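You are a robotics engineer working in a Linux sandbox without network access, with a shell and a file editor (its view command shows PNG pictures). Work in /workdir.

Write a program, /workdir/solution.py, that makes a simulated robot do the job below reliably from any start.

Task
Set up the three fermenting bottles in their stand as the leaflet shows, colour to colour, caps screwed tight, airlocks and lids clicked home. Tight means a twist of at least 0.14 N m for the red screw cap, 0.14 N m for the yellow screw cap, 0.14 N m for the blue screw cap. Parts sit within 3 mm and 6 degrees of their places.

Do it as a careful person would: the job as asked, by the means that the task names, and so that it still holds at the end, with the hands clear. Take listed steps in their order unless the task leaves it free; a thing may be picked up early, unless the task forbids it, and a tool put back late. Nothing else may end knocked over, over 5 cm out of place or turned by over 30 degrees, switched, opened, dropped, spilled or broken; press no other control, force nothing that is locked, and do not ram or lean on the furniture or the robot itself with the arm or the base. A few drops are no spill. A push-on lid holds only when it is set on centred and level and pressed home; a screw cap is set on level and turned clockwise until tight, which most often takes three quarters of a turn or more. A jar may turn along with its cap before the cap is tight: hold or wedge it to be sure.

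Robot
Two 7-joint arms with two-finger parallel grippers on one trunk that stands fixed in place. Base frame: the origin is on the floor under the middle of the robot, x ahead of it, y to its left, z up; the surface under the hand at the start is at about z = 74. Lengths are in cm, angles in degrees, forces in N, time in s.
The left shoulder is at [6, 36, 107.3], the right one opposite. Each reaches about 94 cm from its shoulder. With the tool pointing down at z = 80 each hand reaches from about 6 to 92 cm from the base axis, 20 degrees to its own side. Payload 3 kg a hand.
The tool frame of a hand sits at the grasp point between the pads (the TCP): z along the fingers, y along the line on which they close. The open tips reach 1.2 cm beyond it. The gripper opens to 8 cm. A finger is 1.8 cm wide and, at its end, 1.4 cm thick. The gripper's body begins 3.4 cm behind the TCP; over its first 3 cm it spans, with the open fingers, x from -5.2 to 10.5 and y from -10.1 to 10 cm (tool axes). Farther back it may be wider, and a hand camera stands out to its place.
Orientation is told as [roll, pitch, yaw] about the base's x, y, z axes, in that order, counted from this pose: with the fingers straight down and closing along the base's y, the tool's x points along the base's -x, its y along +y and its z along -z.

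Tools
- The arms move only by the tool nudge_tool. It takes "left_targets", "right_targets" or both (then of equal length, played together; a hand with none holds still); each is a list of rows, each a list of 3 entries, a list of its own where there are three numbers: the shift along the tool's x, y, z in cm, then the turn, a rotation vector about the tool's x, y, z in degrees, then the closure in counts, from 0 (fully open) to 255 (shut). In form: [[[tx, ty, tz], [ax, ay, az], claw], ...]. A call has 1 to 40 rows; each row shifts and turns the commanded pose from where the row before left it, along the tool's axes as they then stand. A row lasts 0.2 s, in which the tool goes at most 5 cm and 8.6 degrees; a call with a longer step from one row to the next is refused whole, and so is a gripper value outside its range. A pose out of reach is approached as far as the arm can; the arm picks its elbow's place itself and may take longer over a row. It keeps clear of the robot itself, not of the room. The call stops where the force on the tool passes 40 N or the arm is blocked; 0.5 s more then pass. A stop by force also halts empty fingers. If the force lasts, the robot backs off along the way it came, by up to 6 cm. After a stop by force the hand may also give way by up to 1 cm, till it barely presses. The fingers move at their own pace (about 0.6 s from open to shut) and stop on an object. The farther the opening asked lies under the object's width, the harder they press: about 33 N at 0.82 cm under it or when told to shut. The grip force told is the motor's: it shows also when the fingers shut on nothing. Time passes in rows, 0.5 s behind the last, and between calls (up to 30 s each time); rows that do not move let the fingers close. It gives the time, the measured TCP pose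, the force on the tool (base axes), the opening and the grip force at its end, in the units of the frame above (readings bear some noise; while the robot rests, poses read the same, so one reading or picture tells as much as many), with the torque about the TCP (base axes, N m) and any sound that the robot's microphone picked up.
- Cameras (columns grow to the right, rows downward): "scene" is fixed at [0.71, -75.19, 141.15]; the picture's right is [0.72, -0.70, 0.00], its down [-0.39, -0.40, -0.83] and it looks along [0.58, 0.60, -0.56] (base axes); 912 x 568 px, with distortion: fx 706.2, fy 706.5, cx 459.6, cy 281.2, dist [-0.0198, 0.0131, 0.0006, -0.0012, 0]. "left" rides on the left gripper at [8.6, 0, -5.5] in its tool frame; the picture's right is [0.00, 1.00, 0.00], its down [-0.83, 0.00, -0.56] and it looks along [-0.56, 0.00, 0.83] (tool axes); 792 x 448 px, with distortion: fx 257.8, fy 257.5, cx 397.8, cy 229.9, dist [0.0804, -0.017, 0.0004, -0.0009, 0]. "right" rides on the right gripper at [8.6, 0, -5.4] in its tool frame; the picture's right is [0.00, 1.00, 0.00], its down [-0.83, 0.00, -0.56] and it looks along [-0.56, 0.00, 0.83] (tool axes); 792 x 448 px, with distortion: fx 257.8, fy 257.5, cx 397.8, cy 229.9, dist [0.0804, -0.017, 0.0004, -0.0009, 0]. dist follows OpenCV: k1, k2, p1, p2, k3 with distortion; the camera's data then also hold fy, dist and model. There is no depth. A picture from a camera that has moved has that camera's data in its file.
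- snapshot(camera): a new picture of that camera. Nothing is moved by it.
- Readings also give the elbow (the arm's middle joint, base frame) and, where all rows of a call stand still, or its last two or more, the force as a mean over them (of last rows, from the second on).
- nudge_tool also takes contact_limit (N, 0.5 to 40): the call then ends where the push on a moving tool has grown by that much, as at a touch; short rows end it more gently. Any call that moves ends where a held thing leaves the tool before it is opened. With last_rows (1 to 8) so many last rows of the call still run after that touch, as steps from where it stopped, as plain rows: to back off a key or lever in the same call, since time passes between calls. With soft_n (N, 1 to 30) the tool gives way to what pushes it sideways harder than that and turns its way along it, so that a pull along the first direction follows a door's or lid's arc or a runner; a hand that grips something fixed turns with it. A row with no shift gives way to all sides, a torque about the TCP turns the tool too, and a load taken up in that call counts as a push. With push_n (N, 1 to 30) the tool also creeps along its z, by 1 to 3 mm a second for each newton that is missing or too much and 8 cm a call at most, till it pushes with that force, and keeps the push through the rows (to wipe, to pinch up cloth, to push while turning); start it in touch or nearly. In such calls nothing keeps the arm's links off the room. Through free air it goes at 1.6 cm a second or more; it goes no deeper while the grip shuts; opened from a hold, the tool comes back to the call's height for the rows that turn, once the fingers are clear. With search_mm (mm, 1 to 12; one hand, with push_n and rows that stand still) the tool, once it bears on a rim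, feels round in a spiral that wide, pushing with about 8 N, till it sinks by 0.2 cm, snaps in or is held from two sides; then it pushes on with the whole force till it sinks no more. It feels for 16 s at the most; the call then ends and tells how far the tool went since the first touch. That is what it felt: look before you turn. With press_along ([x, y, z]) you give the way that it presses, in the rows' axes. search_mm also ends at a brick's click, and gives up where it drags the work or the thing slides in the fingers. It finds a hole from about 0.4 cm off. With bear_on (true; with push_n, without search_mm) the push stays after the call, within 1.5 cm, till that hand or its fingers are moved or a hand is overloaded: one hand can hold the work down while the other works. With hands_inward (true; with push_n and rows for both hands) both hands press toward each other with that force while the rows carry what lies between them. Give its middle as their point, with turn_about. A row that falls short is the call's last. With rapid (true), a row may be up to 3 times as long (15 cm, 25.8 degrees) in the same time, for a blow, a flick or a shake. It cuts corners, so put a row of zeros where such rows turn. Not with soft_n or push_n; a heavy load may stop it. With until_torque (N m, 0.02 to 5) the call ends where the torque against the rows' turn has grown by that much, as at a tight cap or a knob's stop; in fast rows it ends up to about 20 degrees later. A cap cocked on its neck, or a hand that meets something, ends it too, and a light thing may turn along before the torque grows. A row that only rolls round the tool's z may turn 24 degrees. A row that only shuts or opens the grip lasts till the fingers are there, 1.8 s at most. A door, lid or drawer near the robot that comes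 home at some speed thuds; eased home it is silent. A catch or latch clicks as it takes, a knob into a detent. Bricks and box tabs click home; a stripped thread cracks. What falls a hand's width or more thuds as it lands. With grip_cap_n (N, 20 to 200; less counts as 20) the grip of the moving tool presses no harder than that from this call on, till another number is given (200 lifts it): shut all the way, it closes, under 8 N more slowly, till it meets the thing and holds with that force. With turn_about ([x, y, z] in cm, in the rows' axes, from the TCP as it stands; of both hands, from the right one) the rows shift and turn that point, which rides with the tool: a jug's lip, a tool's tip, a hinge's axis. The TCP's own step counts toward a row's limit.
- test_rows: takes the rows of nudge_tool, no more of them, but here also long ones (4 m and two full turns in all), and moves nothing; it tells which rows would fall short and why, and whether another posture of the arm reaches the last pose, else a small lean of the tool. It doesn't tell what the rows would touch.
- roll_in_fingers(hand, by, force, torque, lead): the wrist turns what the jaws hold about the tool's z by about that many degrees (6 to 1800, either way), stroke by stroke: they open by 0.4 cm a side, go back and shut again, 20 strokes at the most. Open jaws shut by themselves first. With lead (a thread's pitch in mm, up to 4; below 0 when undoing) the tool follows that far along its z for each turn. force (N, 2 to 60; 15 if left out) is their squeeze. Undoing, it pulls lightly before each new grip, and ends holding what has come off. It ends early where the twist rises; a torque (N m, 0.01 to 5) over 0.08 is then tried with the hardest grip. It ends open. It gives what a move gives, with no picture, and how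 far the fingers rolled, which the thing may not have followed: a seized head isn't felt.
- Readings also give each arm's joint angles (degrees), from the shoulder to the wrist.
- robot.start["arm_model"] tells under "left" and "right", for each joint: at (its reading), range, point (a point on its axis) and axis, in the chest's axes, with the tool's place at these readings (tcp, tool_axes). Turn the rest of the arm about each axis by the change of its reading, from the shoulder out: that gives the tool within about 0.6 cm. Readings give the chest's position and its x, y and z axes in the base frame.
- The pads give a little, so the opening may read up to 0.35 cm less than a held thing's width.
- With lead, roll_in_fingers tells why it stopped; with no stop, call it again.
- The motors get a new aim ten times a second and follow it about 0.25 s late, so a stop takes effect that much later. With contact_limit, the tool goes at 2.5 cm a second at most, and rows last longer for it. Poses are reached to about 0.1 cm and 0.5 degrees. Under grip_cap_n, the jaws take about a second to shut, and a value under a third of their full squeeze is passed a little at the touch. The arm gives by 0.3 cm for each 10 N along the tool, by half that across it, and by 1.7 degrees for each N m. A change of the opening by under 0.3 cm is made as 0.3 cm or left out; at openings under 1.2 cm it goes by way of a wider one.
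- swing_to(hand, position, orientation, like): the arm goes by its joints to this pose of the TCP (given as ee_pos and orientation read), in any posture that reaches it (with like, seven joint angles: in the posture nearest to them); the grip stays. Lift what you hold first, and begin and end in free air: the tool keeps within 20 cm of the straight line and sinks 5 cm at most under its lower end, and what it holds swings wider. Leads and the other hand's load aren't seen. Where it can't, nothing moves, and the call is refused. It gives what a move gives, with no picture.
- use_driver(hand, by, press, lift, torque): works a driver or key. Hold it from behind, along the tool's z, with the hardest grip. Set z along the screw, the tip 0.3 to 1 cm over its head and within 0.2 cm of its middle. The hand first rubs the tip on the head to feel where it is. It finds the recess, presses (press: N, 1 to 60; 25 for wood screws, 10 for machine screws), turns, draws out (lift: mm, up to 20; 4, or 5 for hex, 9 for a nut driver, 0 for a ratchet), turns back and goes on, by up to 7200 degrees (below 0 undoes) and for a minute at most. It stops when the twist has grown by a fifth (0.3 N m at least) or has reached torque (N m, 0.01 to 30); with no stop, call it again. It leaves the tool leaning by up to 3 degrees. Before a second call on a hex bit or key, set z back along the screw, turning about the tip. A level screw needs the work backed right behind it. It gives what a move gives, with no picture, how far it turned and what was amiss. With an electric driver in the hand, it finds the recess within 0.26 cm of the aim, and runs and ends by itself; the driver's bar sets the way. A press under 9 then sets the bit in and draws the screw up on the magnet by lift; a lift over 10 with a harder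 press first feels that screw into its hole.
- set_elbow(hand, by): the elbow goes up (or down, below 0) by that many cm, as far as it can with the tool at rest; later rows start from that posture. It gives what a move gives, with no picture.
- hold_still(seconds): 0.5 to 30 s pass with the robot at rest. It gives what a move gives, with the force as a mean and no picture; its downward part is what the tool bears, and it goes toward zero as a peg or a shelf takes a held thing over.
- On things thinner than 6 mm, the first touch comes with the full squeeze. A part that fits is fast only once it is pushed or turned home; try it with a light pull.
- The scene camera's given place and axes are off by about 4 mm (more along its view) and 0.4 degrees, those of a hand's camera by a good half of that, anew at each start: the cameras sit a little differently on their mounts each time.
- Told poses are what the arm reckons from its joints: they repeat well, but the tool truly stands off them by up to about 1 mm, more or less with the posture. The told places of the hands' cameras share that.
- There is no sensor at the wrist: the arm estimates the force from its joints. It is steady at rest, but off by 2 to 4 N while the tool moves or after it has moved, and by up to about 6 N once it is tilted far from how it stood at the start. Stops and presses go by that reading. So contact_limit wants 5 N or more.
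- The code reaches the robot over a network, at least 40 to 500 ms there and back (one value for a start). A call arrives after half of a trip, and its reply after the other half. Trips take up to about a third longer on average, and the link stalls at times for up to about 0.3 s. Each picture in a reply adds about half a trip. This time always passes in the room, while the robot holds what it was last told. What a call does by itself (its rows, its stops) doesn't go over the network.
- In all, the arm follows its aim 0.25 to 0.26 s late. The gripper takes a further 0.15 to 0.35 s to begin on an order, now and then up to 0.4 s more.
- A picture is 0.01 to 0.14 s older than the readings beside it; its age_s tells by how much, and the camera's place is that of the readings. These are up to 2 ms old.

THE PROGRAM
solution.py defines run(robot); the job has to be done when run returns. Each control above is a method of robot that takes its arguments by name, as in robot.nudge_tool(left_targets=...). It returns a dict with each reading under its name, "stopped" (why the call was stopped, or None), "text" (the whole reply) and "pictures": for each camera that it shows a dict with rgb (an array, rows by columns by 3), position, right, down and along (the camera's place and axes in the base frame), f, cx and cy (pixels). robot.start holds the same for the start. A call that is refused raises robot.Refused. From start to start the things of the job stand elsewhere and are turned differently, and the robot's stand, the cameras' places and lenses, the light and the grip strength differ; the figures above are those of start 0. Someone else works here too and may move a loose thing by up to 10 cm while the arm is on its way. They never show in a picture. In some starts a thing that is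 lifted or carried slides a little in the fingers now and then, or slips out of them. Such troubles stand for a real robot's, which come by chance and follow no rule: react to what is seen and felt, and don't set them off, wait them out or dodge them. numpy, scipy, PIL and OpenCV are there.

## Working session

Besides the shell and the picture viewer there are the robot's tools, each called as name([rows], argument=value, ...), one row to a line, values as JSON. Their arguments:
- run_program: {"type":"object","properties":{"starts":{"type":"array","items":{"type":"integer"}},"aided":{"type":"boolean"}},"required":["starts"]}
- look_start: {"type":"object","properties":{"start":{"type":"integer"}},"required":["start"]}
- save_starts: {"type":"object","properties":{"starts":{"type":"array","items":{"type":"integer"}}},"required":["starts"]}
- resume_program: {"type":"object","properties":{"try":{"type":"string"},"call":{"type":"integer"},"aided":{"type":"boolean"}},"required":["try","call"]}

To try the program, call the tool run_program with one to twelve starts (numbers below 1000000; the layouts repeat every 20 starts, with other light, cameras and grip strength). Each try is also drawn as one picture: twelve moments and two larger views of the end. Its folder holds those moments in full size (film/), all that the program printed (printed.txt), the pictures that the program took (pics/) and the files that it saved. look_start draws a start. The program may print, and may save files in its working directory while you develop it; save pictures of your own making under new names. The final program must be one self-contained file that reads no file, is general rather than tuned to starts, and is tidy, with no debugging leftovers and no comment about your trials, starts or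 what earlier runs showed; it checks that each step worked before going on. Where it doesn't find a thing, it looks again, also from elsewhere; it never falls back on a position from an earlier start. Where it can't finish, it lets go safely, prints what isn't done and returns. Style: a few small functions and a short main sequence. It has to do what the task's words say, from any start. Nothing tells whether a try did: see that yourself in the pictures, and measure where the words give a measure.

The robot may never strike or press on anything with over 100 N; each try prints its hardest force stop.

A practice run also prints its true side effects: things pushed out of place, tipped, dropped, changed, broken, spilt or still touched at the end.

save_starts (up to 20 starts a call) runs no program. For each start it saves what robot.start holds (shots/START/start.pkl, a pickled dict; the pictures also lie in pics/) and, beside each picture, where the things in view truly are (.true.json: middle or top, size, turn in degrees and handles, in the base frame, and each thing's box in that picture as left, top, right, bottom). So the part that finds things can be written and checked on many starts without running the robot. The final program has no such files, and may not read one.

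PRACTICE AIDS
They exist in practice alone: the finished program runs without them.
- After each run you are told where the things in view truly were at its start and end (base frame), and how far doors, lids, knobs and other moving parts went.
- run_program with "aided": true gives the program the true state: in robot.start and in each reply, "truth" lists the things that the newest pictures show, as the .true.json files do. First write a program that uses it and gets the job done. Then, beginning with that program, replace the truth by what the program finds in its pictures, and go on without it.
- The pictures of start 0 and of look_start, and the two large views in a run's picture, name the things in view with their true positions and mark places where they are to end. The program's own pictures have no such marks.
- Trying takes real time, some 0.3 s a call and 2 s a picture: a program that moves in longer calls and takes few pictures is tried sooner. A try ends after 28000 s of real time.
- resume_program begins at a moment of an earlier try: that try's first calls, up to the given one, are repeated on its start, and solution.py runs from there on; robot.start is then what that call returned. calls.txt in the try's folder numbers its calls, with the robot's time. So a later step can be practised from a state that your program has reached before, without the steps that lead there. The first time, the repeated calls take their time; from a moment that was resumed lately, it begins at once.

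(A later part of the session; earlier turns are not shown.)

```bash
cd /workdir; cat src/e_arm.py src/f_plan.py
```

```text
# ---------------------------------------------------------------- moving

# A pose is [x, y, z, roll, pitch, yaw] of the TCP; its yaw counts on past a half turn, as the wrist does.

FAST, SLOW, CREEP = (4.5, 8.0), (1.2, 5.0), (0.4, 3.0)  # cm and degrees to a row
GIVE = 0.04  # cm that the tool falls behind its aim for each N that it presses
# The links; the wrist lies FLANGE behind the TCP and CRANK aside, and the forearm has a KINK (radians).
UPPER_ARM, FOREARM, KINK, FLANGE, CRANK = 32.7, 39.3, 0.21, 20.7, 8.8
# Balls that fill the forearm: from the wrist, along the forearm and along the wrist's hinge.
LIMB, LIMB_RADIUS = np.array([(0, 0), (0, 7), (0, -7), (-9, 7), (-9, -7), (-18, 3), (-18, -3)]), 5.5


class Failed(Exception):
    """A step did not work."""


def frame(poses):
    """The tool's axes at poses, as columns."""
    turned = Rotation.from_euler("xyz", poses[..., 3:].reshape(-1, 3), degrees=True).as_matrix()
    return (turned * [-1, 1, -1]).reshape(*poses.shape[:-1], 3, 3)


def raised(poses, height):
    return poses + np.multiply.outer(height, [0, 0, 1, 0, 0, 0])


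def spun(poses, clockwise):
    return poses - np.multiply.outer(clockwise, [0, 0, 0, 0, 0, 1])


def trail(poses, step, swing):
    """Poses from the first through all the others, at most step cm and swing degrees apart."""
    way = [poses[0]]
    for start, end in zip(poses, poses[1:]):
        count = max(np.linalg.norm((end - start).reshape(2, 3), axis=1) / [step, swing])
        way.extend(np.linspace(start, end, int(count) + 2)[1:])
    return np.array(way)


def carried(poses, points):
    """Where points of the tool frame are at poses."""
    return poses[..., None, :3] + points @ np.swapaxes(frame(poses), -1, -2)


def in_tool(pose, part):
    return replace(part, centre=(part.centre - pose[:3]) @ frame(pose), axis=part.axis @ frame(pose))


def in_room(pose, part):
    return replace(part, centre=pose[:3] + frame(pose) @ part.centre, axis=frame(pose) @ part.axis)


def endwise(held):
    return abs(held.axis[1]) > 0.7


def span(held):
    """The opening at which the fingers hold a part."""
    return 2 * HALF[held.kind] if endwise(held) else WIDTH[held.kind]


class Arm:
    """One arm with its gripper and camera.

    aim is the commanded pose, held the part in the fingers (in the tool frame), shunned the poses that went wrong.
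    """

    def __init__(self, robot, side):
        self.robot, self.side, self.sign = robot, side, 1 if side == "left" else -1
        self.shoulder = np.add(robot.start["chest position"], robot.start["arm_model"][side]["point"][0])
        self.camera = Camera(robot.start["pictures"][side])
        self.reply, self.claw, self.held, self.heard = robot.start, 0, None, ""
        self.aim, self.home, self.shunned = self.pose, self.read("joint angles").tolist(), []

    def read(self, name):
        return np.array(self.reply[f"{self.side}_{name}"], float)

    @property
    def pose(self):
        pose = np.append(self.read("ee_pos") + self.camera.offset, self.read("orientation"))
        return self.wound(pose, self.sign * (self.read("joint angles")[6] + 45))

    @property
    def crept(self):
        """How far the upper arm has turned about itself."""
        return abs(self.read("joint angles")[2])

    def rows(self, poses, pace):
        way = trail([self.aim, *poses], *pace)
        back = np.swapaxes(frame(way[:-1]), 1, 2)
        shifts = (back @ np.diff(way[:, :3], axis=0)[..., None])[..., 0]
        turns = Rotation.from_matrix(back @ frame(way[1:])).as_rotvec(degrees=True)
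        return [[s, t, self.claw] for s, t in zip(shifts.tolist(), turns.tolist())]

    def can_follow(self, poses):
        answer = self.robot.test_rows(**{f"{self.side}_targets": self.rows(poses, (25, 28))})
        note_test(self, poses, answer)  # DBG
        return f"{self.side} hand would fall short" not in answer

    def move(self, pose, pace=SLOW, **options):
        """Sends the tool straight toward a pose; tells whether it was stopped on the way."""
        rows = self.rows([pose], pace)
        while rows:
            self.reply = self.robot.nudge_tool(**{f"{self.side}_targets": rows[:40]}, **options)
            self.heard += self.reply.get("heard", "")
            rows = [] if self.reply["stopped"] else rows[40:]
        self.aim = self.pose if self.reply["stopped"] else pose
        show(self, pose, options)  # DBG
        if self.held and self.read("opening") < span(self.held) - 0.6:
            part, self.held = self.held, None
            raise Failed(f"the {part} slipped out of the fingers")
        return bool(self.reply["stopped"])

    def go(self, *poses, pace=SLOW):
        """Moves through free air, where the tool shows how far off the reckoned aim is."""
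        for pose in poses:
            if abs(pose - self.aim).max() > 0.2:
                stopped, miss = self.move(pose, pace), self.pose - pose
                if stopped or np.linalg.norm(miss[:3]) > 1.5:
                    self.aim = self.pose
                    self.shunned.append(pose)
                    raise Failed(f"the {self.side} arm did not get where it was sent")
                self.aim = pose + miss * (1 if abs(miss).max() > 2 or abs(miss[:3]).max() > 0.2 else 0.3)

    def swing(self, pose):
        """Goes to a pose by the joints, into the posture that the arm began in."""
        try:
            self.reply = self.robot.swing_to(hand=self.side, position=(pose[:3] - self.camera.offset).tolist(),
                                             orientation=pose[3:].tolist(), like=self.home)
        except self.robot.Refused as refusal:
            raise Failed(f"the {self.side} arm cannot swing back") from refusal
        self.aim = self.pose
        show(self, pose, {"wing": 1})  # DBG

    def lower(self, pose):
        """Moves down to a pose, or until the tool rests on something; returns how far it stayed above."""
        for _ in range(5):
            before = self.pose[2]
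            if not self.move(pose, CREEP, contact_limit=6):
                break
            self.aim = raised(pose, self.pose[2] - pose[2])
            if before - self.pose[2] < 0.1:
                break
        return self.pose[2] - pose[2]

    def press(self, force, clockwise=0.0):
        """Sets the aim deeper or higher so that the tool bears down with about that force."""
        deeper = np.clip(GIVE * (force - self.read("wrist_force")[2]), -0.3, 0.6)
        if self.move(spun(raised(self.aim, -deeper), clockwise), (0.2, 8)):
            raise Failed(f"the {self.side} hand pressed too hard")

    def grip(self, width):
        self.claw = int(255 * (1 - min(width, 8) / 8))
        self.move(self.aim)

    def release(self, width):
        """Takes the push off, then opens the fingers."""
        if np.linalg.norm((self.pose - self.aim)[:3]) > 0.15:
            self.move(self.pose)
        self.held = None
        self.grip(width)

    def look(self):
        picture = self.robot.snapshot(camera=self.side)["pictures"][self.side]
        fingers = hand_balls(self.read("opening"))[:10]
        fingers[:, :3] = carried(self.pose, fingers[:, :3])
        keep(self, picture, fingers)  # DBG
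        return View(picture, self.camera, fingers)

    def balls(self):
        """Balls that fill the hand and what it holds."""
        hand, held = hand_balls(self.read("opening")), self.held
        if held is None:
            return hand
        radius, half = RADIUS[held.kind], HALF[held.kind]
        heights = np.linspace(-1, 1, int(2 * half / radius) + 1) * max(half - 0.7 * radius, 0)
        return np.vstack([hand, [[*(held.centre + h * held.axis), radius] for h in heights]])

    def posture(self, poses):
        """How the arm stands at poses with its elbow up: the wrist's place and the forearm's direction."""
        fingers = frame(poses)[..., 2]
        flange = poses[..., :3] - FLANGE * fingers - self.shoulder
        forearm = flange * [1, 1, 0] - 30 * UP
        for _ in range(4):
            wrist = flange - CRANK * square_to(fingers, forearm)
            reach = np.linalg.norm(wrist, axis=-1, keepdims=True)
            corner = np.arccos(np.clip((reach ** 2 + FOREARM ** 2 - UPPER_ARM ** 2) / (2 * FOREARM * reach), -1, 1))
            slope = corner + KINK - np.arcsin(wrist[..., 2:] / reach)
            forearm = np.cos(slope) * unit(wrist * [1, 1, 0]) - np.sin(slope) * UP
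        return wrist + self.shoulder, forearm

    def twist(self, poses):
        """How far the last joint stands from the middle of its range."""
        back = -np.einsum("...i,...ij", self.posture(poses)[1], frame(poses))
        rough = poses[..., 5] - azimuth(poses[..., :3] - self.shoulder)
        return rough + wrapped(azimuth(back) - rough) + 45 * self.sign

    def wound(self, poses, twist=0):
        """The same poses, with their yaws counted so that the last joint stands nearest to that twist."""
        return spun(poses, 360 * np.round((self.twist(poses) - twist) / 360))

    def strain(self, poses):
        """A cost that rises toward the ends of the arm's reach and of the wrist's joints, and near shunned poses."""
        (wrist, forearm), fingers = self.posture(poses), frame(poses)[..., 2]
        reach, bend = np.linalg.norm(wrist - self.shoulder, axis=-1), angle(forearm, fingers)
        roll = angle(square_to(forearm, fingers), square_to(forearm, -UP))
        margins = np.array([(72 - reach) / 1.2, (reach - 20) / 3, (142 - roll) / 8, (bend - 16) / 7,
                            (156 - abs(self.twist(poses))) / 10, (42 + self.sign * poses[..., 1]) / 6])
        again = sum((abs(poses - pose) < [5, 5, 20, 9, 9, 35]).all(-1) for pose in self.shunned)
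        return 4 * np.exp(-margins.clip(-9)).sum(0) + 1.5 * again

    def clearance(self, obstacles, poses, balls):
        """For each pose, how near the forearm and the balls of the tool frame come to anything."""
        wrist, forearm = self.posture(poses)
        limb = wrist[..., None, :] + LIMB @ np.stack([forearm, unit(np.cross(forearm, frame(poses)[..., 2]))], -2)
        points = np.concatenate([carried(poses, balls[:, :3]), limb], -2)
        gaps = obstacles.query(points, eps=0.2, distance_upper_bound=10)[0]
        gaps[..., 10:HAND] = np.minimum(gaps, points[..., 2] - TABLE)[..., 10:HAND]
        hand, forearm = gaps[..., :len(balls)] - balls[:, 3], gaps[..., len(balls):] - LIMB_RADIUS
        return np.minimum(hand.min(-1), forearm.min(-1) / 2)  # the elbow wanders, so the forearm needs more room


# ---------------------------------------------------------------- planning

# Where a part is held: how far up its axis, and how far beyond the TCP that point lies.
HOLD = {"bottle": (5.0, 0), "ring": (0.15, 0.8), "cap": (-0.1, 0.5), "airlock": (0.7, 0), "bell": (1.05, 0.6), "lid": (0.05, 0.5)}
PLAY, ROOMY = 1.2, 2.3  # how much wider than a part the fingers open, on the table and at the stand
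HOVER = 6.0
EASY, AWKWARD, TOO_DEAR = 2.0, 3.5, 9.0
YAWS, PITCHES = np.arange(0, 360, 10.0), (-36, -26, -20, -12, 0, 12, 20, 28, 36, 46)
TILTS = (-32, 54)  # the steepest pitches near the table, from one to the other of which a part is turned over
DRAG = 6.0


def ranked(arm, obstacles, poses, opening):
    """(cost, pose) for coming down on each of the poses with the fingers at that opening, the cheapest first."""
    poses = arm.wound(poses)
    costs = arm.strain(poses) + 0.002 * abs(arm.twist(poses)) + 0.012 * abs(poses[:, 4])
    poses, costs = poses[costs < TOO_DEAR], costs[costs < TOO_DEAR]
    if len(poses):
        descents = raised(poses[:, None], np.linspace(0, HOVER, 3))
        costs += 6 * np.exp(-arm.clearance(obstacles, descents, hand_balls(opening)).min(1) / 0.6)
    return [(costs[i], poses[i]) for i in costs.argsort() if costs[i] < TOO_DEAR]


def posed(pitch, yaws):
    return grid([0.0], [0], [0], [0], [pitch], yaws).reshape(-1, 6)


def off_the_table(poses):
    """Poses of one pitch, raised as far as the finger tips need it or, at the steepest pitches, the hand's body."""
    pitch = poses[0, 4]
    lowest = 2.3 if pitch in TILTS else 0.2 + 1.2 * np.cos(np.radians(pitch)) + 0.9 * abs(np.sin(np.radians(pitch)))
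    return raised(poses, np.maximum(TABLE + lowest - poses[:, 2], 0))


def grasps(part, pitch, yaws):
    """Poses at which the fingers hold a part."""
    poses = posed(pitch, yaws)
    height, depth = (0, 0) if endwise(in_tool(poses[0], part)) or part.inverted else HOLD[part.kind]
    poses[:, :3] = part.centre + height * part.axis - depth * frame(poses)[..., 2]
    return off_the_table(poses)


def ways_to_grasp(arms, world, part):
    """(cost, arm, ranked grasps) for each way in which the part can sit in the fingers, the cheapest first."""
    obstacles, found = world.obstacles([part]), []
    sides = range(0, 360, 180 if part.kind == "bottle" else 90)
    for yaws in [[azimuth(part.axis) + side] for side in sides] if part.lying else [YAWS]:
        for poses in (grasps(part, pitch, yaws) for pitch in (TILTS if part.inverted else PITCHES)):
            held = in_tool(poses[0], part)
            found += [(picks[0][0] + endwise(held), arm, picks) for arm in arms
                      if (picks := ranked(arm, obstacles, poses, span(held) + PLAY))]
    return sorted(found, key=lambda way: way[0])


def upright_pitch(held):
    return np.degrees(np.arctan2(held.axis[0], -held.axis[2]))


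def settings(held, centre, pitch, yaws):
    """Poses that bring a held part's middle to a place."""
    poses = posed(pitch, yaws)
    poses[:, :3] = centre - frame(poses) @ held.centre
    return poses


def ways_to_seat(arm, obstacles, held, seat):
    """Ranked poses that set the held part on its seat; dearer where the hand hides the seat from the camera."""
    pitch = upright_pitch(held)
    if endwise(held) or abs(pitch) > 80:
        return []
    puts = ranked(arm, obstacles, settings(held, seat.centre, pitch, YAWS), span(held) + ROOMY)
    return [(cost + AWKWARD * (pitch > 55), pose) for cost, pose in puts]


def plans(arms, world, part, colour):
    """(cost, arm, ranked grasps, ranked poses on the seat) for mounting a part in one go, the cheapest first."""
    obstacles, seat, found = world.obstacles(world.stacks[colour]), world.seat(part.kind, colour), []
    for cost, arm, picks in ways_to_grasp(arms, world, part):
        if len(found) < 6 and (puts := ways_to_seat(arm, obstacles, in_tool(picks[0][1], part), seat)):
            found.append((cost + puts[0][0], arm, picks, puts))
    return sorted(found, key=lambda plan: plan[0])


def cheapest(options):
    return options[0][0] if options else TOO_DEAR


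def resting_pitch(held):
    """The pitch at which the held part can be put on the table: upright where that is possible."""
    pitch = 0.0 if endwise(held) else upright_pitch(held)
    if not endwise(held) and (abs(pitch) > 55 or held.kind == "airlock"):
        pitch -= np.copysign(90, pitch)
    return np.clip(pitch, *TILTS) if held.kind in ("cap", "bell", "lid") else pitch


def settled(part):
    """A part that is let go on the table, once it has come to rest."""
    axis = heading(azimuth(part.axis)) if part.lying else UP * np.sign(part.axis[2])
    return resting(part.kind, part.colour, painted_middle(part), axis)


def ways_to_put_aside(arms, arm, world):
    """Ranked poses that put the held part on free table, from where it is easy to mount."""
    held, pitch, obstacles, found = arm.held, resting_pitch(arm.held), world.obstacles(), []
    later, part, colour = world.ahead(held.kind), settled(in_room(posed(pitch, [0])[0], held)), world.stack_for(held)
    room = obstacles.query(world.spots + 2 * UP)[0].clip(max=8) - 0.03 * apart(world.spots, world.stand.top)
    for spot in world.spots[np.argsort(-room)[:12]]:
        poses = off_the_table(settings(held, np.append(spot[:2], part.centre[2]), pitch, YAWS[::3]))
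        for cost, pose in ranked(arm, obstacles, poses, span(held) + PLAY)[:8 if part.lying else 1]:
            found.append((cost + cheapest(plans(arms, later, settled(in_room(pose, held)), colour)), pose))
        found.sort(key=lambda way: way[0])
        if cheapest(found) < EASY:
            break
    return found


def ways_to_drag(arms, world, part):
    """(cost, arm, pose, shift) for dragging a part into the open with the finger tips behind it, or else on top of it."""
    rest, body, found = replace(world, loose=[p for p in world.loose if p is not part]), skin(part), []
    obstacles, others, fixed = world.obstacles(), rest.obstacles(), world.obstacles(world.loose)
    poses, middle = np.vstack([posed(p, YAWS) for p in PITCHES]), painted_middle(part)
    for way in heading(YAWS[::2]):
        moved = replace(part, centre=part.centre + DRAG * way)
        if fixed.query([body + s * way for s in (3, DRAG)])[0].min() < 0.5 or apart(world.spots, moved.centre).min() > 5:
            continue
        afterwards = cheapest(ways_to_grasp(arms, rest, moved))
        behind = middle + way * (min((body - middle) @ way) - 1.6) + 2.5 * UP
        on_top = np.append((middle - 0.4 * RADIUS[part.kind] * way)[:2], body[:, 2].max() + 1.9)
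        for extra, place in ((0, behind), (AWKWARD, on_top)):
            poses[:, :3], shift = place, np.append(way * (DRAG + 1), [0, 0, 0])
            found += [(cost + extra + afterwards, arm, pose, shift) for arm in arms for cost, pose in ranked(arm, obstacles, poses, 0)[:9]
                      if arm.clearance(others, pose + np.outer([0.5, 1], shift), hand_balls(0)).min() > 0.2]
    return sorted(found, key=lambda way: way[0])


def longest_stroke(arm, world, cap):
    """The longest clockwise turn that the hand can make on a cap: its degrees and its first pose."""
    free = ranked(arm, world.obstacles(world.stacks[cap.colour]), grasps(cap, 0, YAWS), WIDTH["cap"] + ROOMY)
    poses = sorted((pose for cost, pose in free if cost < EASY), key=lambda pose: pose[5])
    runs = np.split(np.reshape(poses, (-1, 6)), np.flatnonzero(np.diff([pose[5] for pose in poses]) > 11) + 1)
    run = max(runs, key=len)
    return (run[-1, 5] - run[0, 5], run[-1]) if len(run) else (0, None)


def routes(arm, obstacles, goal):
    """Ways to a pose, up, across and down, perhaps drawn back on the way and tilting at another yaw; the safest first."""
    ways, balls = [], arm.balls()
    for height, farthest in grid([99, 104, 109], [100, 70, 60, 50, 40]).reshape(-1, 2):
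        ends = np.array([arm.aim, goal])
        ends[:, 0], ends[:, 2] = ends[:, 0].clip(max=farthest), ends[:, 2].clip(min=height)
        ways.append([*ends, goal])
        for yaw in np.add.outer(ends[:, 5], [-45, 0, 45]).ravel() if np.ptp(ends[:, 4]) > 40 else []:
            corners = np.linspace(*ends, 4)
            corners[1:3, 4], corners[1:3, 5] = ends[:, 4], yaw
            ways.append([*corners, goal])

    def cost(way):
        poses = trail([arm.aim, *way], 2.5, 12)
        return 6 * np.exp(-arm.clearance(obstacles, poses, balls) / 1.2).sum() + arm.strain(poses).max() + 0.02 * len(poses)

    return sorted(ways, key=cost)


def reachable(arm, world, choices):
    """The cheapest of the ranked poses that the arm confirms it can come down on, or None."""
    obstacles = world.obstacles()
    for _, pose in choices[:1] + choices[1:12:2]:
        if any(arm.can_follow([*way, pose]) for way in routes(arm, obstacles, raised(pose, HOVER))[:7:6]):
            return pose
```

```bash
cd /workdir; cat src/g_job.py
```

```text
# ---------------------------------------------------------------- looking round

OUTLOOKS = {"left": [(40, 34), (47, 6), (64, 10), (56, 40)],
            "right": [(43, -24), (59, -22), (64, -52), (54, -74), (40, -78), (50, -56)]}
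CLOSE = (8, 6, 4, 3, 2, 2)  # pixels within which edges are sought in a close view, round by round


def rest_pose(arm):
    return np.array([32, 64 * arm.sign, 110, 0, 0, 0.0])


def travel(arm, world, goal):
    """Takes the hand to a pose, fast only where there is plenty of room."""
    if abs(goal - arm.aim).max() > 1:
        obstacles = world.obstacles()
        way = next((w for w in routes(arm, obstacles, goal)[:12] if arm.can_follow(w)), None)
        if way is None:
            arm.shunned.append(goal)
            raise Failed(f"the {arm.side} arm finds no way")
        for pose in way:
            roomy = arm.clearance(obstacles, trail([arm.aim, pose], 2.5, 12), arm.balls()).min() > 4.5
            arm.go(pose, pace=FAST if roomy and pose[2] > arm.aim[2] - 3 else SLOW)


def park(arms, world, but=None):
    """Takes the hands to their rest poses, and there unwinds a shoulder that has crept round."""
    for arm in arms:
        if arm is not but or arm.crept > 80:
            travel(arm, world, rest_pose(arm))
        if arm.crept > 20 and apart(arm.aim, rest_pose(arm)) < 2:
            arm.swing(rest_pose(arm))


def tour(arms, aside):
    """Pictures of the whole table from high above it, taken from the rest poses and back."""
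    views = []
    for arm in arms:
        arm.grip(8)
        for x, y in OUTLOOKS[arm.side]:
            arm.go(np.array([x - abs(aside), y + aside, 110, 0, 15, 0]), pace=FAST)
            views.append(arm.look())
        arm.go(rest_pose(arm), pace=FAST)
    return views


def calibrate(arm, stand, leaflet):
    """Finds the camera's fix from views round the stand; returns the stand as this arm sees it."""
    place, views = np.array([min(stand.top[0] - 2, leaflet[:, 0].min() - 10), stand.top[1], 0]), []
    outward = azimuth(place - arm.shoulder)
    poses = [np.array([*place[:2], z, 0, pitch, outward - arm.sign * yaw])
             for yaw, pitch, z in [(0, -25, 97), (-90, 0, 94), (0, 0, 94), (90, 0, 94), (180, 0, 94), (90, 25, 95)]]
    arm.go(raised(poses[0], 10), pace=FAST)
    for pose in poses:
        if arm.can_follow([pose]):
            arm.go(pose, pace=FAST)
            views.append(arm.look())
    arm.go(raised(arm.aim, 10), rest_pose(arm), pace=FAST)
    return stand.refined(views, [1, 1, 0.05, 1e-3, 1e-3, 3] + [0.2] * 6, (14, 12, 10, *CLOSE))


def survey(arms):
    """Finds the stand, the parts and the obstacles, and brings both arms to agree on where they are."""
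    for arm in arms:
        arm.go(raised(arm.aim, 110 - arm.aim[2]), rest_pose(arm), pace=FAST)
    for aside in (0, 6, -6):
        views = tour(arms, aside)
        if stand := find_stand(views):
            break
    else:
        raise Failed("the stand is not to be seen")
    leaflet, _ = backdrop(views, stand)
    seen = [calibrate(arm, stand, leaflet) for arm in arms]
    stand = Stand(np.append(np.mean([s.top[:2] for s in seen], 0), TABLE + STAND_SIZE[2]), seen[0].yaw)
    for arm, own in zip(arms, seen):
        arm.camera.offset = stand.top - own.top
        arm.aim = arm.pose
    world = World(stand, *backdrop(views, stand))
    world.find_parts(views)
    world.find_clutter(views)
    world.find_spots()
    note_world(arms, world, seen)  # DBG
    return world


def on_table(view, part):
    """A loose part as a close view shows it: much as it was, or else stood up or fallen over."""
    def fitted(axes):
        guesses = (resting(part.kind, part.colour, painted_middle(part), axis) for axis in axes)
        rough = max((match(view, guess, 1.5) for guess in guesses), key=lambda p: p.score)
        fine = refine([view], [rough], [0.2, 0.2, 1e-3, 1e-3, 1e-3, 5 if rough.lying else 1e-3], CLOSE[2:])
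        return replace(fine, score=rough.score + fine.score)

    seen = fitted(heading(azimuth(part.axis) + np.arange(-30, 31, 10)) if part.lying else [part.axis])
    if seen.score < 1.45:
        others = [fitted([axis]) for axis in resting_axes(part.kind, fallen=True) + [-UP] * (part.kind == "cap")]
        seen = max([seen, *others], key=lambda p: p.score + 0.15 * (p is seen))
    note_fit("loose", part, seen)  # DBG
    if seen.score < 1.05:
        raise Failed(f"the {part} is not where it was")
    return way_round([view], seen)


def in_fingers(view, pose, held):
    """The held part as a view shows it; it may have slid or swung between the pads."""
    part, axes, fits = in_room(pose, held), frame(pose).T, []
    for x, z, swing in grid(*[[0, -0.4, 0.4, -0.8, 0.8]] * 2, [0, -5, 5]).reshape(-1, 3):
        about = turn(swing * axes[1])
        guess = replace(part, centre=pose[:3] + about @ (part.centre - pose[:3]) + [x, 0, z] @ axes, axis=about @ part.axis)
        fits.append(refine([view], [guess], [0.2, 0.05, 0.2, 0.5, 2 if swing else 0.5, 0.5], (7, 5, 3, 2), axes))
    stiffness = 0.004 * max(HALF[part.kind], 3)
    return max(fits, key=lambda p: p.score - 0.1 * np.linalg.norm(p.centre - part.centre) - stiffness * angle(p.axis, part.axis))


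def seat_in_view(view, world, kind, colour, hider):
    """A part's seat as a close view shows it, by the stack under it or, while that is mere glass, by the stand."""
    seat, stack, fits = world.seat(kind, colour), world.stacks[colour][:STEPS.index(kind)], []
    spread = [0.25, 0.25, 0.15] + [0.01] * 3
    for start in grid(*[[0, -0.35, 0.35]] * 2, [0]).reshape(-1, 3):
        if len(stack) > 1:
            guess = [replace(p, centre=p.centre + start) for p in stack[:4]]
            fit = refine([view], guess, spread, CLOSE, hiders=[hider, *stack[4:]])
            fits.append((fit.score, fit.centre - stack[:4][-1].centre))
        else:
            guess = replace(world.stand, top=world.stand.top + start)
            fit = guess.refined([view], spread, CLOSE, [hider, *sum(world.stacks.values(), [])])
            fits.append((fit.score, fit.top - world.stand.top))
    score, shift = max(fits, key=lambda f: f[0] - 0.2 * np.linalg.norm(f[1]))
    log("SEAT", round(score, 2), shift)  # DBG
    if score < 0.35:
        raise Failed(f"the seat of the {seat} is not where it was")
    return replace(seat, centre=seat.centre + shift, score=score)


def height_over_seat(view, world, kind, colour, expected):
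    """How far over its seat a view shows a part that has been put there."""
    seat = seat_in_view(view, world, kind, colour, world.seat(kind, colour))
    part, hiders = replace(seat, centre=seat.centre + expected * UP), world.stacks[colour] * (kind == "bell")
    fits = [refine([view], [part], [0.08, 0.08, 0.3, 1, 1, 1], reaches, hiders=hiders) for reaches in (CLOSE, CLOSE[3:])]
    fit = max(fits, key=lambda p: p.score)
    log("SITS", part, round(fit.score, 2), round(match(view, part, 0.3).score, 2), fit.centre - part.centre, err(seat))  # DBG
    if fit.score + match(view, part, 0.3).score < 1.05 or abs(fit.centre[2] - part.centre[2]) > 0.35:
        raise Failed(f"the {part} is not on its seat")
    world.centre_stack(colour, fit.centre)
    return fit.centre[2] - seat.centre[2]


# ---------------------------------------------------------------- doing

# How far over its seat a part first meets what takes it, and how far over it a light push leaves it.
ENTRY = {"bottle": 2.0, "ring": 2.9, "cap": 1.5, "airlock": 1.8, "bell": 3.0, "lid": 1.7}
RESTS = {"bottle": 0.0, "ring": 0.0, "cap": 0.42, "airlock": 0.15, "bell": 0.3, "lid": 0.3}
CLICKS = ("airlock", "lid")
NUDGES = [(0, 0), (0, 0), (0.22, 0), (-0.22, 0), (0, 0.22), (0, -0.22), (0.45, 0), (-0.45, 0)]
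TIGHT, CAP_PUSH, THREAD = 0.14, 22.0, 540.0  # N m, N, degrees


def pick(arm, world, part, grasp):
    """Takes a loose part off the table."""
    width = span(in_tool(grasp, part))
    arm.grip(width + PLAY)
    travel(arm, world, raised(grasp, HOVER))
    for _ in range(2):
        before, seen = replace(part), on_table(arm.look(), part)
        part.centre, part.axis = seen.centre, seen.axis
        swung = wrapped(azimuth(part.axis) - azimuth(before.axis)) if part.lying else 0
        if angle(part.axis, before.axis) > 40:
            raise Failed(f"the {part} does not rest as it seemed to")
        grasp = grasps(part, grasp[4], [grasp[5] + swung])[0]
        arm.go(raised(grasp, HOVER - 1))
        if apart(part.centre, before.centre) < 0.6:
            break
    if arm.lower(grasp) > 0.3:
        arm.shunned.append(grasp)
        raise Failed(f"something is in the way of the {part}")
    arm.grip(0)
    if abs(arm.read("opening") - width) > 0.4:
        raise Failed(f"the fingers missed the {part}")
    arm.held = in_tool(arm.pose, part)
    arm.held.centre[1] = 0
    world.loose.remove(part)
    note_held("picked", arm)  # DBG
    arm.go(raised(arm.aim, HOVER))


def put_aside(arms, arm, world):
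    """Sets the held part down on free table."""
    pose = reachable(arm, world, ways_to_put_aside(arms, arm, world))
    if pose is None:
        raise Failed(f"there is no room for the {arm.held}")
    travel(arm, world, raised(pose, 4.5))
    if arm.lower(raised(pose, -0.3)) > 4:
        arm.shunned.append(pose)
        raise Failed(f"the {arm.held} does not get down to the table")
    world.loose.append(settled(in_room(pose, arm.held)))
    arm.release(span(arm.held) + PLAY)
    arm.go(raised(arm.aim, HOVER))


def drag(arms, world, part):
    """Drags a part that no hand can grasp into the open."""
    for _, arm, pose, way in ways_to_drag(arms, world, part)[:24:4]:
        park(arms, world, but=arm)
        if reachable(arm, world, [(0, pose)]) is not None:
            log("DRAG", part, part.centre, arm.side, pose, way)  # DBG
            arm.grip(0)
            travel(arm, world, raised(pose, HOVER))
            arm.lower(raised(pose, -1.3))
            arm.press(8)
            arm.move(arm.aim + way, CREEP, contact_limit=20)
            return arm.go(raised(arm.aim, HOVER))


def shift(arms, world, part):
    """Moves a part from where it is hard to mount to where that is easy."""
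    for _, arm, picks in ways_to_grasp(arms, world, part)[:6]:
        park(arms, world, but=arm)
        if (grasp := reachable(arm, world, picks)) is not None:
            log("SHIFT", part, part.centre, arm.side, grasp, picks[0][0])  # DBG
            pick(arm, world, part, grasp)
            return put_aside(arms, arm, world)
    drag(arms, world, part)
    raise Failed(f"no hand could grasp the {part}")


def make_room(arms, world):
    """Moves the parts that the bottles would hem in."""
    for part in [p for p in world.loose if p.kind != "bottle"]:
        later = world.ahead(part.kind)
        if cheapest(plans(arms, later, part, world.stack_for(part))) > AWKWARD:
            if cheapest(ways_to_grasp(arms, world, part)) + 1 < cheapest(ways_to_grasp(arms, later, part)):
                shift(arms, world, part)


def fetch(arms, world, seat, colour, limit):
    """Picks up the part for a seat, if it can be mounted in one go at less than that cost; returns the arm that has it."""
    options = [(*plan, part) for part in world.loose_for(seat) for plan in plans(arms, world, part, colour)]
    for cost, arm, picks, puts, part in sorted((o for o in options if o[0] < limit), key=lambda o: o[0]):
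        park(arms, world, but=arm)
        if (grasp := reachable(arm, world, picks)) is not None and reachable(arm, world, puts) is not None:
            log("FETCH", part, part.centre, arm.side, grasp, round(cost, 2))  # DBG
            pick(arm, world, part, grasp)
            return arm


def aligned(arm, world, colour, yaw):
    """The pose that brings the held part onto its seat, from one view of both."""
    note_held("hover", arm, world.seat(arm.held.kind, colour))  # DBG
    view = arm.look()
    part = in_fingers(view, arm.pose, arm.held)
    log("HELD", round(part.score, 2), in_tool(arm.pose, part).centre - arm.held.centre, round(upright_pitch(in_tool(arm.pose, part)) - upright_pitch(arm.held), 1), err(part))  # DBG
    if part.score < 0.5:
        raise Failed(f"the {part} has shifted too far in the fingers")
    arm.held = in_tool(arm.pose, part)
    return settings(arm.held, seat_in_view(view, world, part.kind, colour, part).centre, upright_pitch(arm.held), [yaw])[0]


def insert(arm, world, colour, pose):
    """Lowers the held part onto its seat; where it lands on a rim, lifts it, looks again and tries a little aside."""
    kind = arm.held.kind
    for nudge in NUDGES:
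        arm.go(raised(pose, ENTRY[kind] + 2))
        pose = aligned(arm, world, colour, pose[5])
        pose[:3] += nudge @ heading(pose[5] + np.array([0, 90]))
        arm.go(raised(pose, ENTRY[kind] + 0.6))
        arm.heard = ""
        if arm.lower(raised(pose, RESTS[kind] - 0.4)) < 0.8:
            return
    raise Failed(f"the {arm.held} does not go in")


def press_home(arm):
    """Presses down, harder and harder, until there is a click."""
    lowest = arm.pose[2] - 1.2
    while "snap" not in arm.heard:
        if arm.read("wrist_force")[2] > 31 or arm.pose[2] < lowest or arm.move(raised(arm.aim, -0.2), CREEP):
            if "snap" not in arm.heard:
                raise Failed(f"the {arm.held} did not click")


def check_seated(arm, world, kind, colour):
    height_over_seat(arm.look(), world, kind, colour, RESTS[kind] * (kind == "cap"))
    world.stacks[colour].append(world.seat(kind, colour))


def seated(arms, world, seat, colour):
    """Whether a look from a new side shows a part on its seat."""
    obstacles, poses = world.obstacles(), raised(grasps(seat, 0, YAWS), HOVER)
    outlooks = [(cost, arm, pose) for arm in arms for cost, pose in ranked(arm, obstacles, poses, 8)]
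    for _, arm, pose in sorted(outlooks, key=lambda outlook: outlook[0])[:1]:
        arm.shunned.append(pose)
        park(arms, world, but=arm)
        travel(arm, world, pose)
        with suppress(Failed):
            check_seated(arm, world, seat.kind, colour)
            return True
    return False


def mount(arms, world, kind, colour):
    """Fetches a part, puts it on its seat and checks that it is there; one that is missing may be there already."""
    seat = world.seat(kind, colour)
    if len(world.loose_for(seat)) < world.wanted().count((kind, seat.colour)) and seated(arms, world, seat, colour):
        return
    if not world.loose_for(seat):
        raise Failed(f"the {seat} is not to be seen")
    arm = fetch(arms, world, seat, colour, AWKWARD)
    if arm is None:
        shift(arms, world, world.loose_for(seat)[0])
        arm = fetch(arms, world, seat, colour, TOO_DEAR)
    pose = arm and reachable(arm, world, ways_to_seat(arm, world.obstacles(world.stacks[colour]), arm.held, seat))
    if pose is None:
        raise Failed(f"no hand gets the {seat} to its seat")
    travel(arm, world, raised(pose, ENTRY[kind] + 2))
    insert(arm, world, colour, pose)
    if kind in CLICKS:
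        press_home(arm)
    note_held("in", arm, seat)  # DBG
    arm.release(span(arm.held) + ROOMY)
    arm.go(raised(arm.aim, HOVER))
    note_held("after", arm, seat)  # DBG
    check_seated(arm, world, kind, colour)


def stroke(arm, start, length):
    """Grips the cap, bears down so that its bottle stays put, and turns; returns how far, and the mean twist."""
    arm.go(start, start, pace=(1.2, 8))
    arm.grip(0)
    if abs(arm.read("opening") - WIDTH["cap"]) > 0.4:
        raise Failed("the fingers missed the cap")
    arm.press(CAP_PUSH)
    arm.press(CAP_PUSH)
    twists = []
    while not twists or len(twists) < 6 and arm.pose[2] > start[2] - 0.55:
        arm.press(CAP_PUSH, length / 6)
        twists.append(arm.read("ft_torque")[2])
        note_turn(arm, STATE["cap"])  # DBG
    if arm.pose[2] < start[2] - 1.2:
        raise Failed("the fingers slid off the cap")
    arm.release(WIDTH["cap"] + ROOMY)
    return len(twists) * length / 6, np.mean(twists)


def tighten(arms, world, colour):
    """Screws a cap down by two turns or more, until a stroke takes enough more twist than the free-running first."""
    cap = world.stacks[colour][-1]
    arm, length, start = max(((a, *longest_stroke(a, world, cap)) for a in arms), key=lambda o: o[1] + 0.5 * o[0].aim[0])
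    log("TIGHTEN", colour, arm.side, length, start); STATE["cap"] = cap  # DBG
    if length < 45:
        raise Failed(f"no hand has room to turn the {cap}")
    park(arms, world, but=arm)
    arm.grip(WIDTH["cap"] + ROOMY)
    travel(arm, world, raised(start, HOVER))
    note_held("cap", arm, cap)  # DBG
    start[:3] += seat_in_view(arm.look(), world, "cap", colour, replace(cap, centre=cap.centre + RESTS["cap"] * UP)).centre - cap.centre
    arm.go(raised(start, 3))
    if arm.lower(raised(start, RESTS["cap"])) > 0.3:
        arm.shunned.append(start)
        raise Failed(f"something is in the way of the {cap}")
    turned, twists = 0, []
    while turned < 720 or twists[-1] - twists[0] < TIGHT and turned < 1400:
        degrees, twist = stroke(arm, raised(start, 0.05 + RESTS["cap"] * max(0, 1 - turned / THREAD)), length)
        turned, twists = turned + degrees, [*twists, twist]
    arm.go(raised(arm.aim, HOVER))
    note_held("tight", arm, cap)  # DBG
    if height_over_seat(arm.look(), world, "cap", colour, 0) > 0.3:
        raise Failed(f"the {cap} is not screwed down")
    print(f"the {cap} is down, with a twist of {twists[-1] - twists[0]:.2f} N m")
    log("TWISTS", np.array(twists))  # DBG


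def empty_hands(arms, world):
    """Lifts the hands, puts down what they hold and parks them; where that fails, first goes back by the joints."""
    for by_joints in (False, False, True, True, True):
        try:
            for arm in arms:
                if arm.held is None:
                    arm.release(max(arm.read("opening") + PLAY, 3))
                arm.move(raised(arm.aim, np.clip(109 - arm.aim[2], 0, 30 if by_joints else HOVER)))
                arm.aim = arm.pose
                if by_joints:
                    arm.swing(rest_pose(arm))
                if arm.held:
                    arm.look()  # DBG
                    put_aside(arms, arm, world)
            return park(arms, world)
        except Failed as trouble:
            print(f"{trouble}; backing off")
            log("FAILED2", trouble)  # DBG
    raise Failed("the hands do not get clear")


def persist(step, arms, world, *what):
    """Tries a step until it works, looking the table over again after each failure; tells whether it did."""
    for aside in (0, 5, -5) * 2:
        try:
            step(arms, world, *what)
            return True
        except Failed as trouble:
            print(f"{trouble}; looking again")
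            log("FAILED", trouble)  # DBG
        empty_hands(arms, world)
        views = tour(arms, aside)
        world.follow_stand(views)
        world.find_parts(views, fallen=True)
        note_loose(world)  # DBG
    return False


def run(robot):
    robot = Spy(robot)  # DBG
    arms, undone = [Arm(robot, side) for side in ("left", "right")], {}
    try:
        world = survey(arms)
        persist(make_room, arms, world)
        for kind in STEPS:
            for colour in (c for c in COLOURS if c not in undone):
                if not persist(mount, arms, world, kind, colour) or kind == "cap" and not persist(tighten, arms, world, colour):
                    undone[colour] = kind
        empty_hands(arms, world)
    except Failed as trouble:
        print("not done:", trouble)
    finally:  # DBG
        dump()  # DBG
    for colour, kind in undone.items():
        print(f"not done: the {colour} bottle from its {kind} on")
```

```bash
cd /workdir; cat dev/debug.py dev/build.py dev/n7.py dev/n5.py dev/k2.py dev/k.py dev/x5.py dev/f.sh; ls runs | tail -60; df -h /workdir | tail -1
```

```text
import pickle, time
np.set_printoptions(precision=2, suppress=True, linewidth=250)
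LOG = open('log.txt', 'w'); KEPT = []; STATE = dict(truth=[], tag=None, time=0)
NAMES = {'bottle': 'brew bottle', 'ring': 'neck ring', 'cap': 'screw cap', 'airlock': 'airlock', 'lid': 'vented lid'}
def log(*a): print(*a, file=LOG, flush=True)
class Spy:
    def __init__(s, robot): s.robot = robot; s.start = robot.start; s.Refused = robot.Refused; s.n = 0
    def __getattr__(s, name):
        def call(**k):
            r = getattr(s.robot, name)(**k); s.n += 1; STATE['n'] = s.n
            if 'truth' in r: STATE['truth'] = r['truth']
            STATE['time'] = r.get('time_s', STATE['time']); return r
        return call
def true_of(part):
    name = 'airlock bell' if part.kind == 'bell' else f'{part.colour} {NAMES[part.kind]}'
    T = [t for t in STATE['truth'] if t['name'] == name]
    return min(T, key=lambda t: np.linalg.norm(t['centre'] - part.centre), default=None)
def err(part):
    t = true_of(part)
    return '?' if t is None else f"true-est {t['centre'] - part.centre} tilt {t['tilt']} yaw {t['yaw']}"
def show(arm, pose, options):
    r = arm.reply
    extra = {k: v for k, v in r.items() if not k.startswith(('left', 'right', 'chest', 'stop')) and k not in ('text', 'truth', 'pictures', 'time_s')}
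    log(f"   #{STATE['n']} {r['time_s']} {arm.side[0]}", arm.pose, 'miss', (arm.pose - pose)[:3], 'F', arm.read('wrist_force'), 'w', arm.read('opening'), ''.join(k[0] for k in options), 'J', arm.read('joint angles').round().astype(int), (r['stopped'] or '')[:150], extra or '', err(in_room(arm.pose, arm.held)) if arm.held else '')
def keep(arm, picture, fingers):
    KEPT.append(dict(lens={k: v for k, v in picture.items() if k != 'rgb'}, side=arm.side, fix=arm.camera.fix.copy(), offset=arm.camera.offset.copy(), white=arm.camera.white, fingers=fingers, pose=arm.pose, n=STATE['n'], held=arm.held and dict(vars(arm.held)), tag=STATE['tag'], truth=STATE['truth']))
    STATE['tag'] = None
    log('   picture', len(KEPT) - 1)
def note_fit(tag, part, fine):
    KEPT[-1]['tag'] = (tag, dict(vars(part)))
    log('FIT', part, 'moved', fine.centre - part.centre, 'score', round(fine.score, 2), 'axis', part.axis, fine.axis, err(fine))
def note_held(tag, arm, seat=None):
    STATE['tag'] = (tag, seat and dict(vars(seat)))
    log(tag.upper(), arm.held or '', err(in_room(arm.pose, arm.held)) if arm.held else '', ('seat ' + err(seat)) if seat else '')
def note_turn(arm, cap, turned=0):
    c, b = true_of(cap), true_of(replace(cap, kind='bottle'))
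    log('TURN', cap.colour, turned, 'z', arm.pose[2].round(2), 'F', arm.read('wrist_force'), 'tz', arm.read('ft_torque')[2], *((b['yaw'], (c['yaw'] - b['yaw']) % 360, c['centre'], c['tilt']) if c and b else ()))
def note_loose(world):
    log('LOOSE', [(str(p), p.centre.round(1).tolist(), p.lying, round(p.score, 2)) for p in world.loose])
def note_world(arms, world, seen):
    log('WORLD', world.stand, [round(s.score, 2) for s in seen], [(a.camera.fix, a.camera.offset) for a in arms], world.leaflet.ravel(), world.wall[:, 0], len(world.loose), 'cpu', time.process_time())
    note_loose(world)
    STATE['world'] = dict(stand=(world.stand.top, world.stand.yaw), leaflet=world.leaflet, wall=world.wall, clutter=world.clutter, loose=[(p.kind, p.colour, p.centre, p.axis) for p in world.loose], cams={a.side: (a.camera.fix, a.camera.offset) for a in arms})
def dump():
    log('END', STATE['time'], 'cpu', time.process_time())
    pickle.dump(dict(kept=KEPT, world=STATE.get('world')), open('data.pkl', 'wb'))

def note_test(arm, poses, answer):
    if f"{arm.side} hand would fall short" in answer: log("   test", arm.side, poses[-1], str(answer[f"{arm.side} hand would fall short"])[:130])
import sys,os
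text=''.join(open('/workdir/src/'+f).read() for f in sorted(os.listdir('/workdir/src')) if f.endswith('.py'))
if 'final' in sys.argv: text=''.join(l for l in text.splitlines(True) if not l.rstrip().endswith('# DBG'))
else: text+=open('/workdir/dev/debug.py').read()
for a in sys.argv[1:]:
    if a.endswith('.py'): text+='\n'+open(a).read()
open('/workdir/solution.py','w').write(text); compile(text,'s','exec'); print(len(text.splitlines()),'lines')
from n5 import *
import n5,lib
G=on_table.__globals__
for s in fallen_set(sys.argv[1]):
    p,t=s['p'],s['t']
    if len(sys.argv)>2 and p.kind not in sys.argv[2:]: continue
    v=view_of(s['k']); out=[]
    for q in (p,resting(p.kind,p.colour,painted_middle(p),-p.axis)):
        try: r=on_table(v,q); out.append(f"{r.score:.2f} {'lying %4.0f'%azimuth(r.axis) if r.lying else 'DOWN' if r.inverted else 'up'}")
        except Failed: out.append('none')
    print(s['run'][-3:],s['i'],p.kind,s['tag'],'p%.0f'%s['k']['pose'][4],'tilt',t and t['tilt'],out,'' if out[0][5:]==out[1][5:] else '<< differ')
from k2 import *
def fallen_set(prefix='027'):
    out=[]
    for d in sorted(glob.glob(f'/workdir/runs/{prefix}*')):
        run=d.split('/')[-1]; D=load_kept(run)
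        for i,k in enumerate(D['kept']):
            if k['tag'] and k['tag'][0] in('lying','inverted','loose') and k['tag'][1]['kind'] in ('cap','lid','bell'):
                p=Part(**k['tag'][1]); t=true_part(k,p.kind,p.colour,p.centre)
                if t and apart(np.array(t['centre']),p.centre)>4: t=None
                out.append(dict(run=run,i=i,k=k,tag=k['tag'][0],p=p,t=t))
    return out
if __name__=='__main__':
    S=[s for s in fallen_set() if s['p'].kind==sys.argv[1]]; ims=[]
    for s in S[:int(sys.argv[2])]:
        v=view_of(s['k']); im,to=crop(v,s['p'].centre,3.6,220); t=s['t']
        cv2.putText(im,f"{s['run'][-3:]}/{s['i']} {s['tag'][:3]} t{t['tilt'] if t else '?'} p{s['k']['pose'][4]:.0f}",(3,14),0,.45,(255,255,255),1); ims.append(im)
    print(len(S)); cv2.imwrite(f'/tmp/{sys.argv[1]}.png',tile(ims,8))
from k import *
from util import tile
def crop(v,centre,size=5.5,px=330):
    # a pinhole view towards centre
    a=unit(centre-v.eye); r=unit(np.cross(a,UP)); u=np.cross(r,a)
    s=np.linspace(-size,size,px); P=centre+grid(-s,s)@np.array([u,r])
    im=v.sample(v.lens['rgb'],P)[:,:,::-1].copy()
    def to(points):
        d=points-v.eye; d=d/(d@a)[:,None]*np.linalg.norm(centre-v.eye)
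        return np.stack([(d@r+size),(size-d@u)],1)*(px-1)/(2*size)
    return im,to
def draw(im,to,pts,col):
    for p in to(pts): cv2.circle(im,tuple((p*16).astype(int)),12,col,-1,cv2.LINE_AA,4)
if __name__=='__main__':
    D=load_kept(sys.argv[1]); ims=[]
    for i in map(int,sys.argv[2:]):
        k=D['kept'][i]; v=view_of(k); seat=Part(**k['tag'][1])
        c=seat.centre+UP*(2 if k['held'] else 0)
        im,to=crop(v,c,6.5,400); cv2.putText(im,f"{i} {k['tag'][0]} {seat} p{k['pose'][4]:.0f}",(3,14),0,.5,(255,255,255),1); ims.append(im)
    cv2.imwrite('/tmp/a.png',tile(ims,4))
from lib import *
import glob
def load_kept(run):
    d=glob.glob(f'/workdir/runs/{run}*')[0]
    D=pickle.load(open(d+'/data.pkl','rb'))
    fs=[f for f in sorted(glob.glob(d+'/pics/*.png'),key=lambda f:int(f.split('/')[-1].split('_')[0])) if '/000_' not in f]
    for k,f in zip(D['kept'],fs): k['file']=f
    return D
class Cam: pass
def view_of(k):
    c=Cam(); c.white,c.fix,c.offset=k['white'],k['fix'].copy(),k['offset'].copy()
    pic=dict(k['lens'],rgb=cv2.imread(k['file'])[:,:,::-1].copy())
    return View(pic,c,k['fingers'])
NAMES = {'bottle': 'brew bottle', 'ring': 'neck ring', 'cap': 'screw cap', 'airlock': 'airlock', 'lid': 'vented lid'}
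def true_part(k,kind,colour,near):
    name='airlock bell' if kind=='bell' else f'{colour} {NAMES[kind]}'
    T=[t for t in k['truth'] if t['name']==name]
    return min(T,key=lambda t:np.linalg.norm(t['centre']-near),default=None)
if __name__=='__main__':
    for run in sys.argv[1:]:
        D=load_kept(run)
        print(run,[(i,k['tag'][0],(k['held'] or k['tag'][1] or {}).get('kind')) for i,k in enumerate(D['kept']) if k['tag'] and k['tag'][0] in('hover',)])
# practice only: first lays down and inverts some parts, then does the job
_survey, _on_table, _wtg = survey, on_table, ways_to_grasp
def believed(view, part):
    seen = _on_table(view, part)
    return seen if seen.axis @ part.axis > 0 else resting(part.kind, part.colour, painted_middle(seen), -seen.axis)
def around(arms, world, part, state):
    for arm in arms:
        if apart(arm.aim[:3], part.centre) < 8:
            obstacles = world.obstacles([part]); arm.grip(WIDTH[part.kind] + PLAY); a = azimuth(part.axis)
            for pitch, yaw in ((0, 0), (46, 180), (-26, 180), (20, 90), (46, 0)):
                r = ranked(arm, obstacles, grasps(part, pitch, [a + yaw]), 5)
                if r and r[0][0] < 4:
                    try: travel(arm, world, raised(r[0][1], HOVER))
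                    except Failed: continue
                    STATE['tag'] = (state, dict(vars(part))); arm.look()
def survey(arms):
    global on_table, ways_to_grasp
    world = _survey(arms); on_table = believed
    for kind in ('cap', 'lid', 'bell'):
        parts = sorted((p for p in world.loose if p.kind == kind), key=lambda p: cheapest(_wtg(arms, world, replace(p, axis=-UP))) if 0 else apart(p.centre, np.array([55., 0, 0])))[:2]
        for n, part in enumerate(parts):
            try:
                part.axis = -UP; shift(arms, world, part); part = world.loose[-1]
                around(arms, world, replace(part, axis=-part.axis), 'lying')
                if n == 0:
                    ways_to_grasp = lambda a, w, p: [x for x in _wtg(a, w, p) if not endwise(h := in_tool(x[2][0][1], p)) and abs(upright_pitch(h)) < 50]
                    shift(arms, world, part); ways_to_grasp = _wtg
                    around(arms, world, replace(world.loose[-1], axis=-UP), 'inverted')
            except Failed as trouble:
                print('(setting up)', trouble); ways_to_grasp = _wtg; empty_hands(arms, world)
    on_table = _on_table; empty_hands(arms, world)
    world.loose = [p for p in world.loose if p.axis[2] > 0.9 or p.kind == 'airlock']
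    world.find_parts(tour(arms, 0), True); note_loose(world); log('BEGIN'); print('(set up)')
    return world
#!/bin/bash
# f.sh RUN PATTERN before after
grep -n -B${3:-12} -A${4:-2} -E "$2" /workdir/runs/$1*/log.txt | sed -E 's/ +/ /g; s/np\.[A-Za-z0-9_]+//g' | cut -c1-${5:-210}
013_start21
013_start22
013_start23
013_start24
013_start25
013_start26
013_start27
013_start28
013_start29
014_start30
014_start31
014_start32
014_start33
014_start34
014_start35
014_start36
014_start37
014_start38
014_start39
015_start40
015_start47
015_start58
016_start40
017_start60
017_start61
017_start62
017_start64
017_start65
017_start67
017_start68
017_start73
017_start75
017_start77
018_start61
019_start61
020_start0
021_start81
021_start83
021_start85
021_start86
021_start87
021_start89
021_start91
021_start93
021_start95
021_start97
022_start102
022_start104
022_start108
022_start110
022_start112
023_start112
024_start83
025_start83
026_start101
026_start103
026_start106
027_start101
027_start103
027_start106
/dev/vda        252G  4.4G   77G   6% /
```

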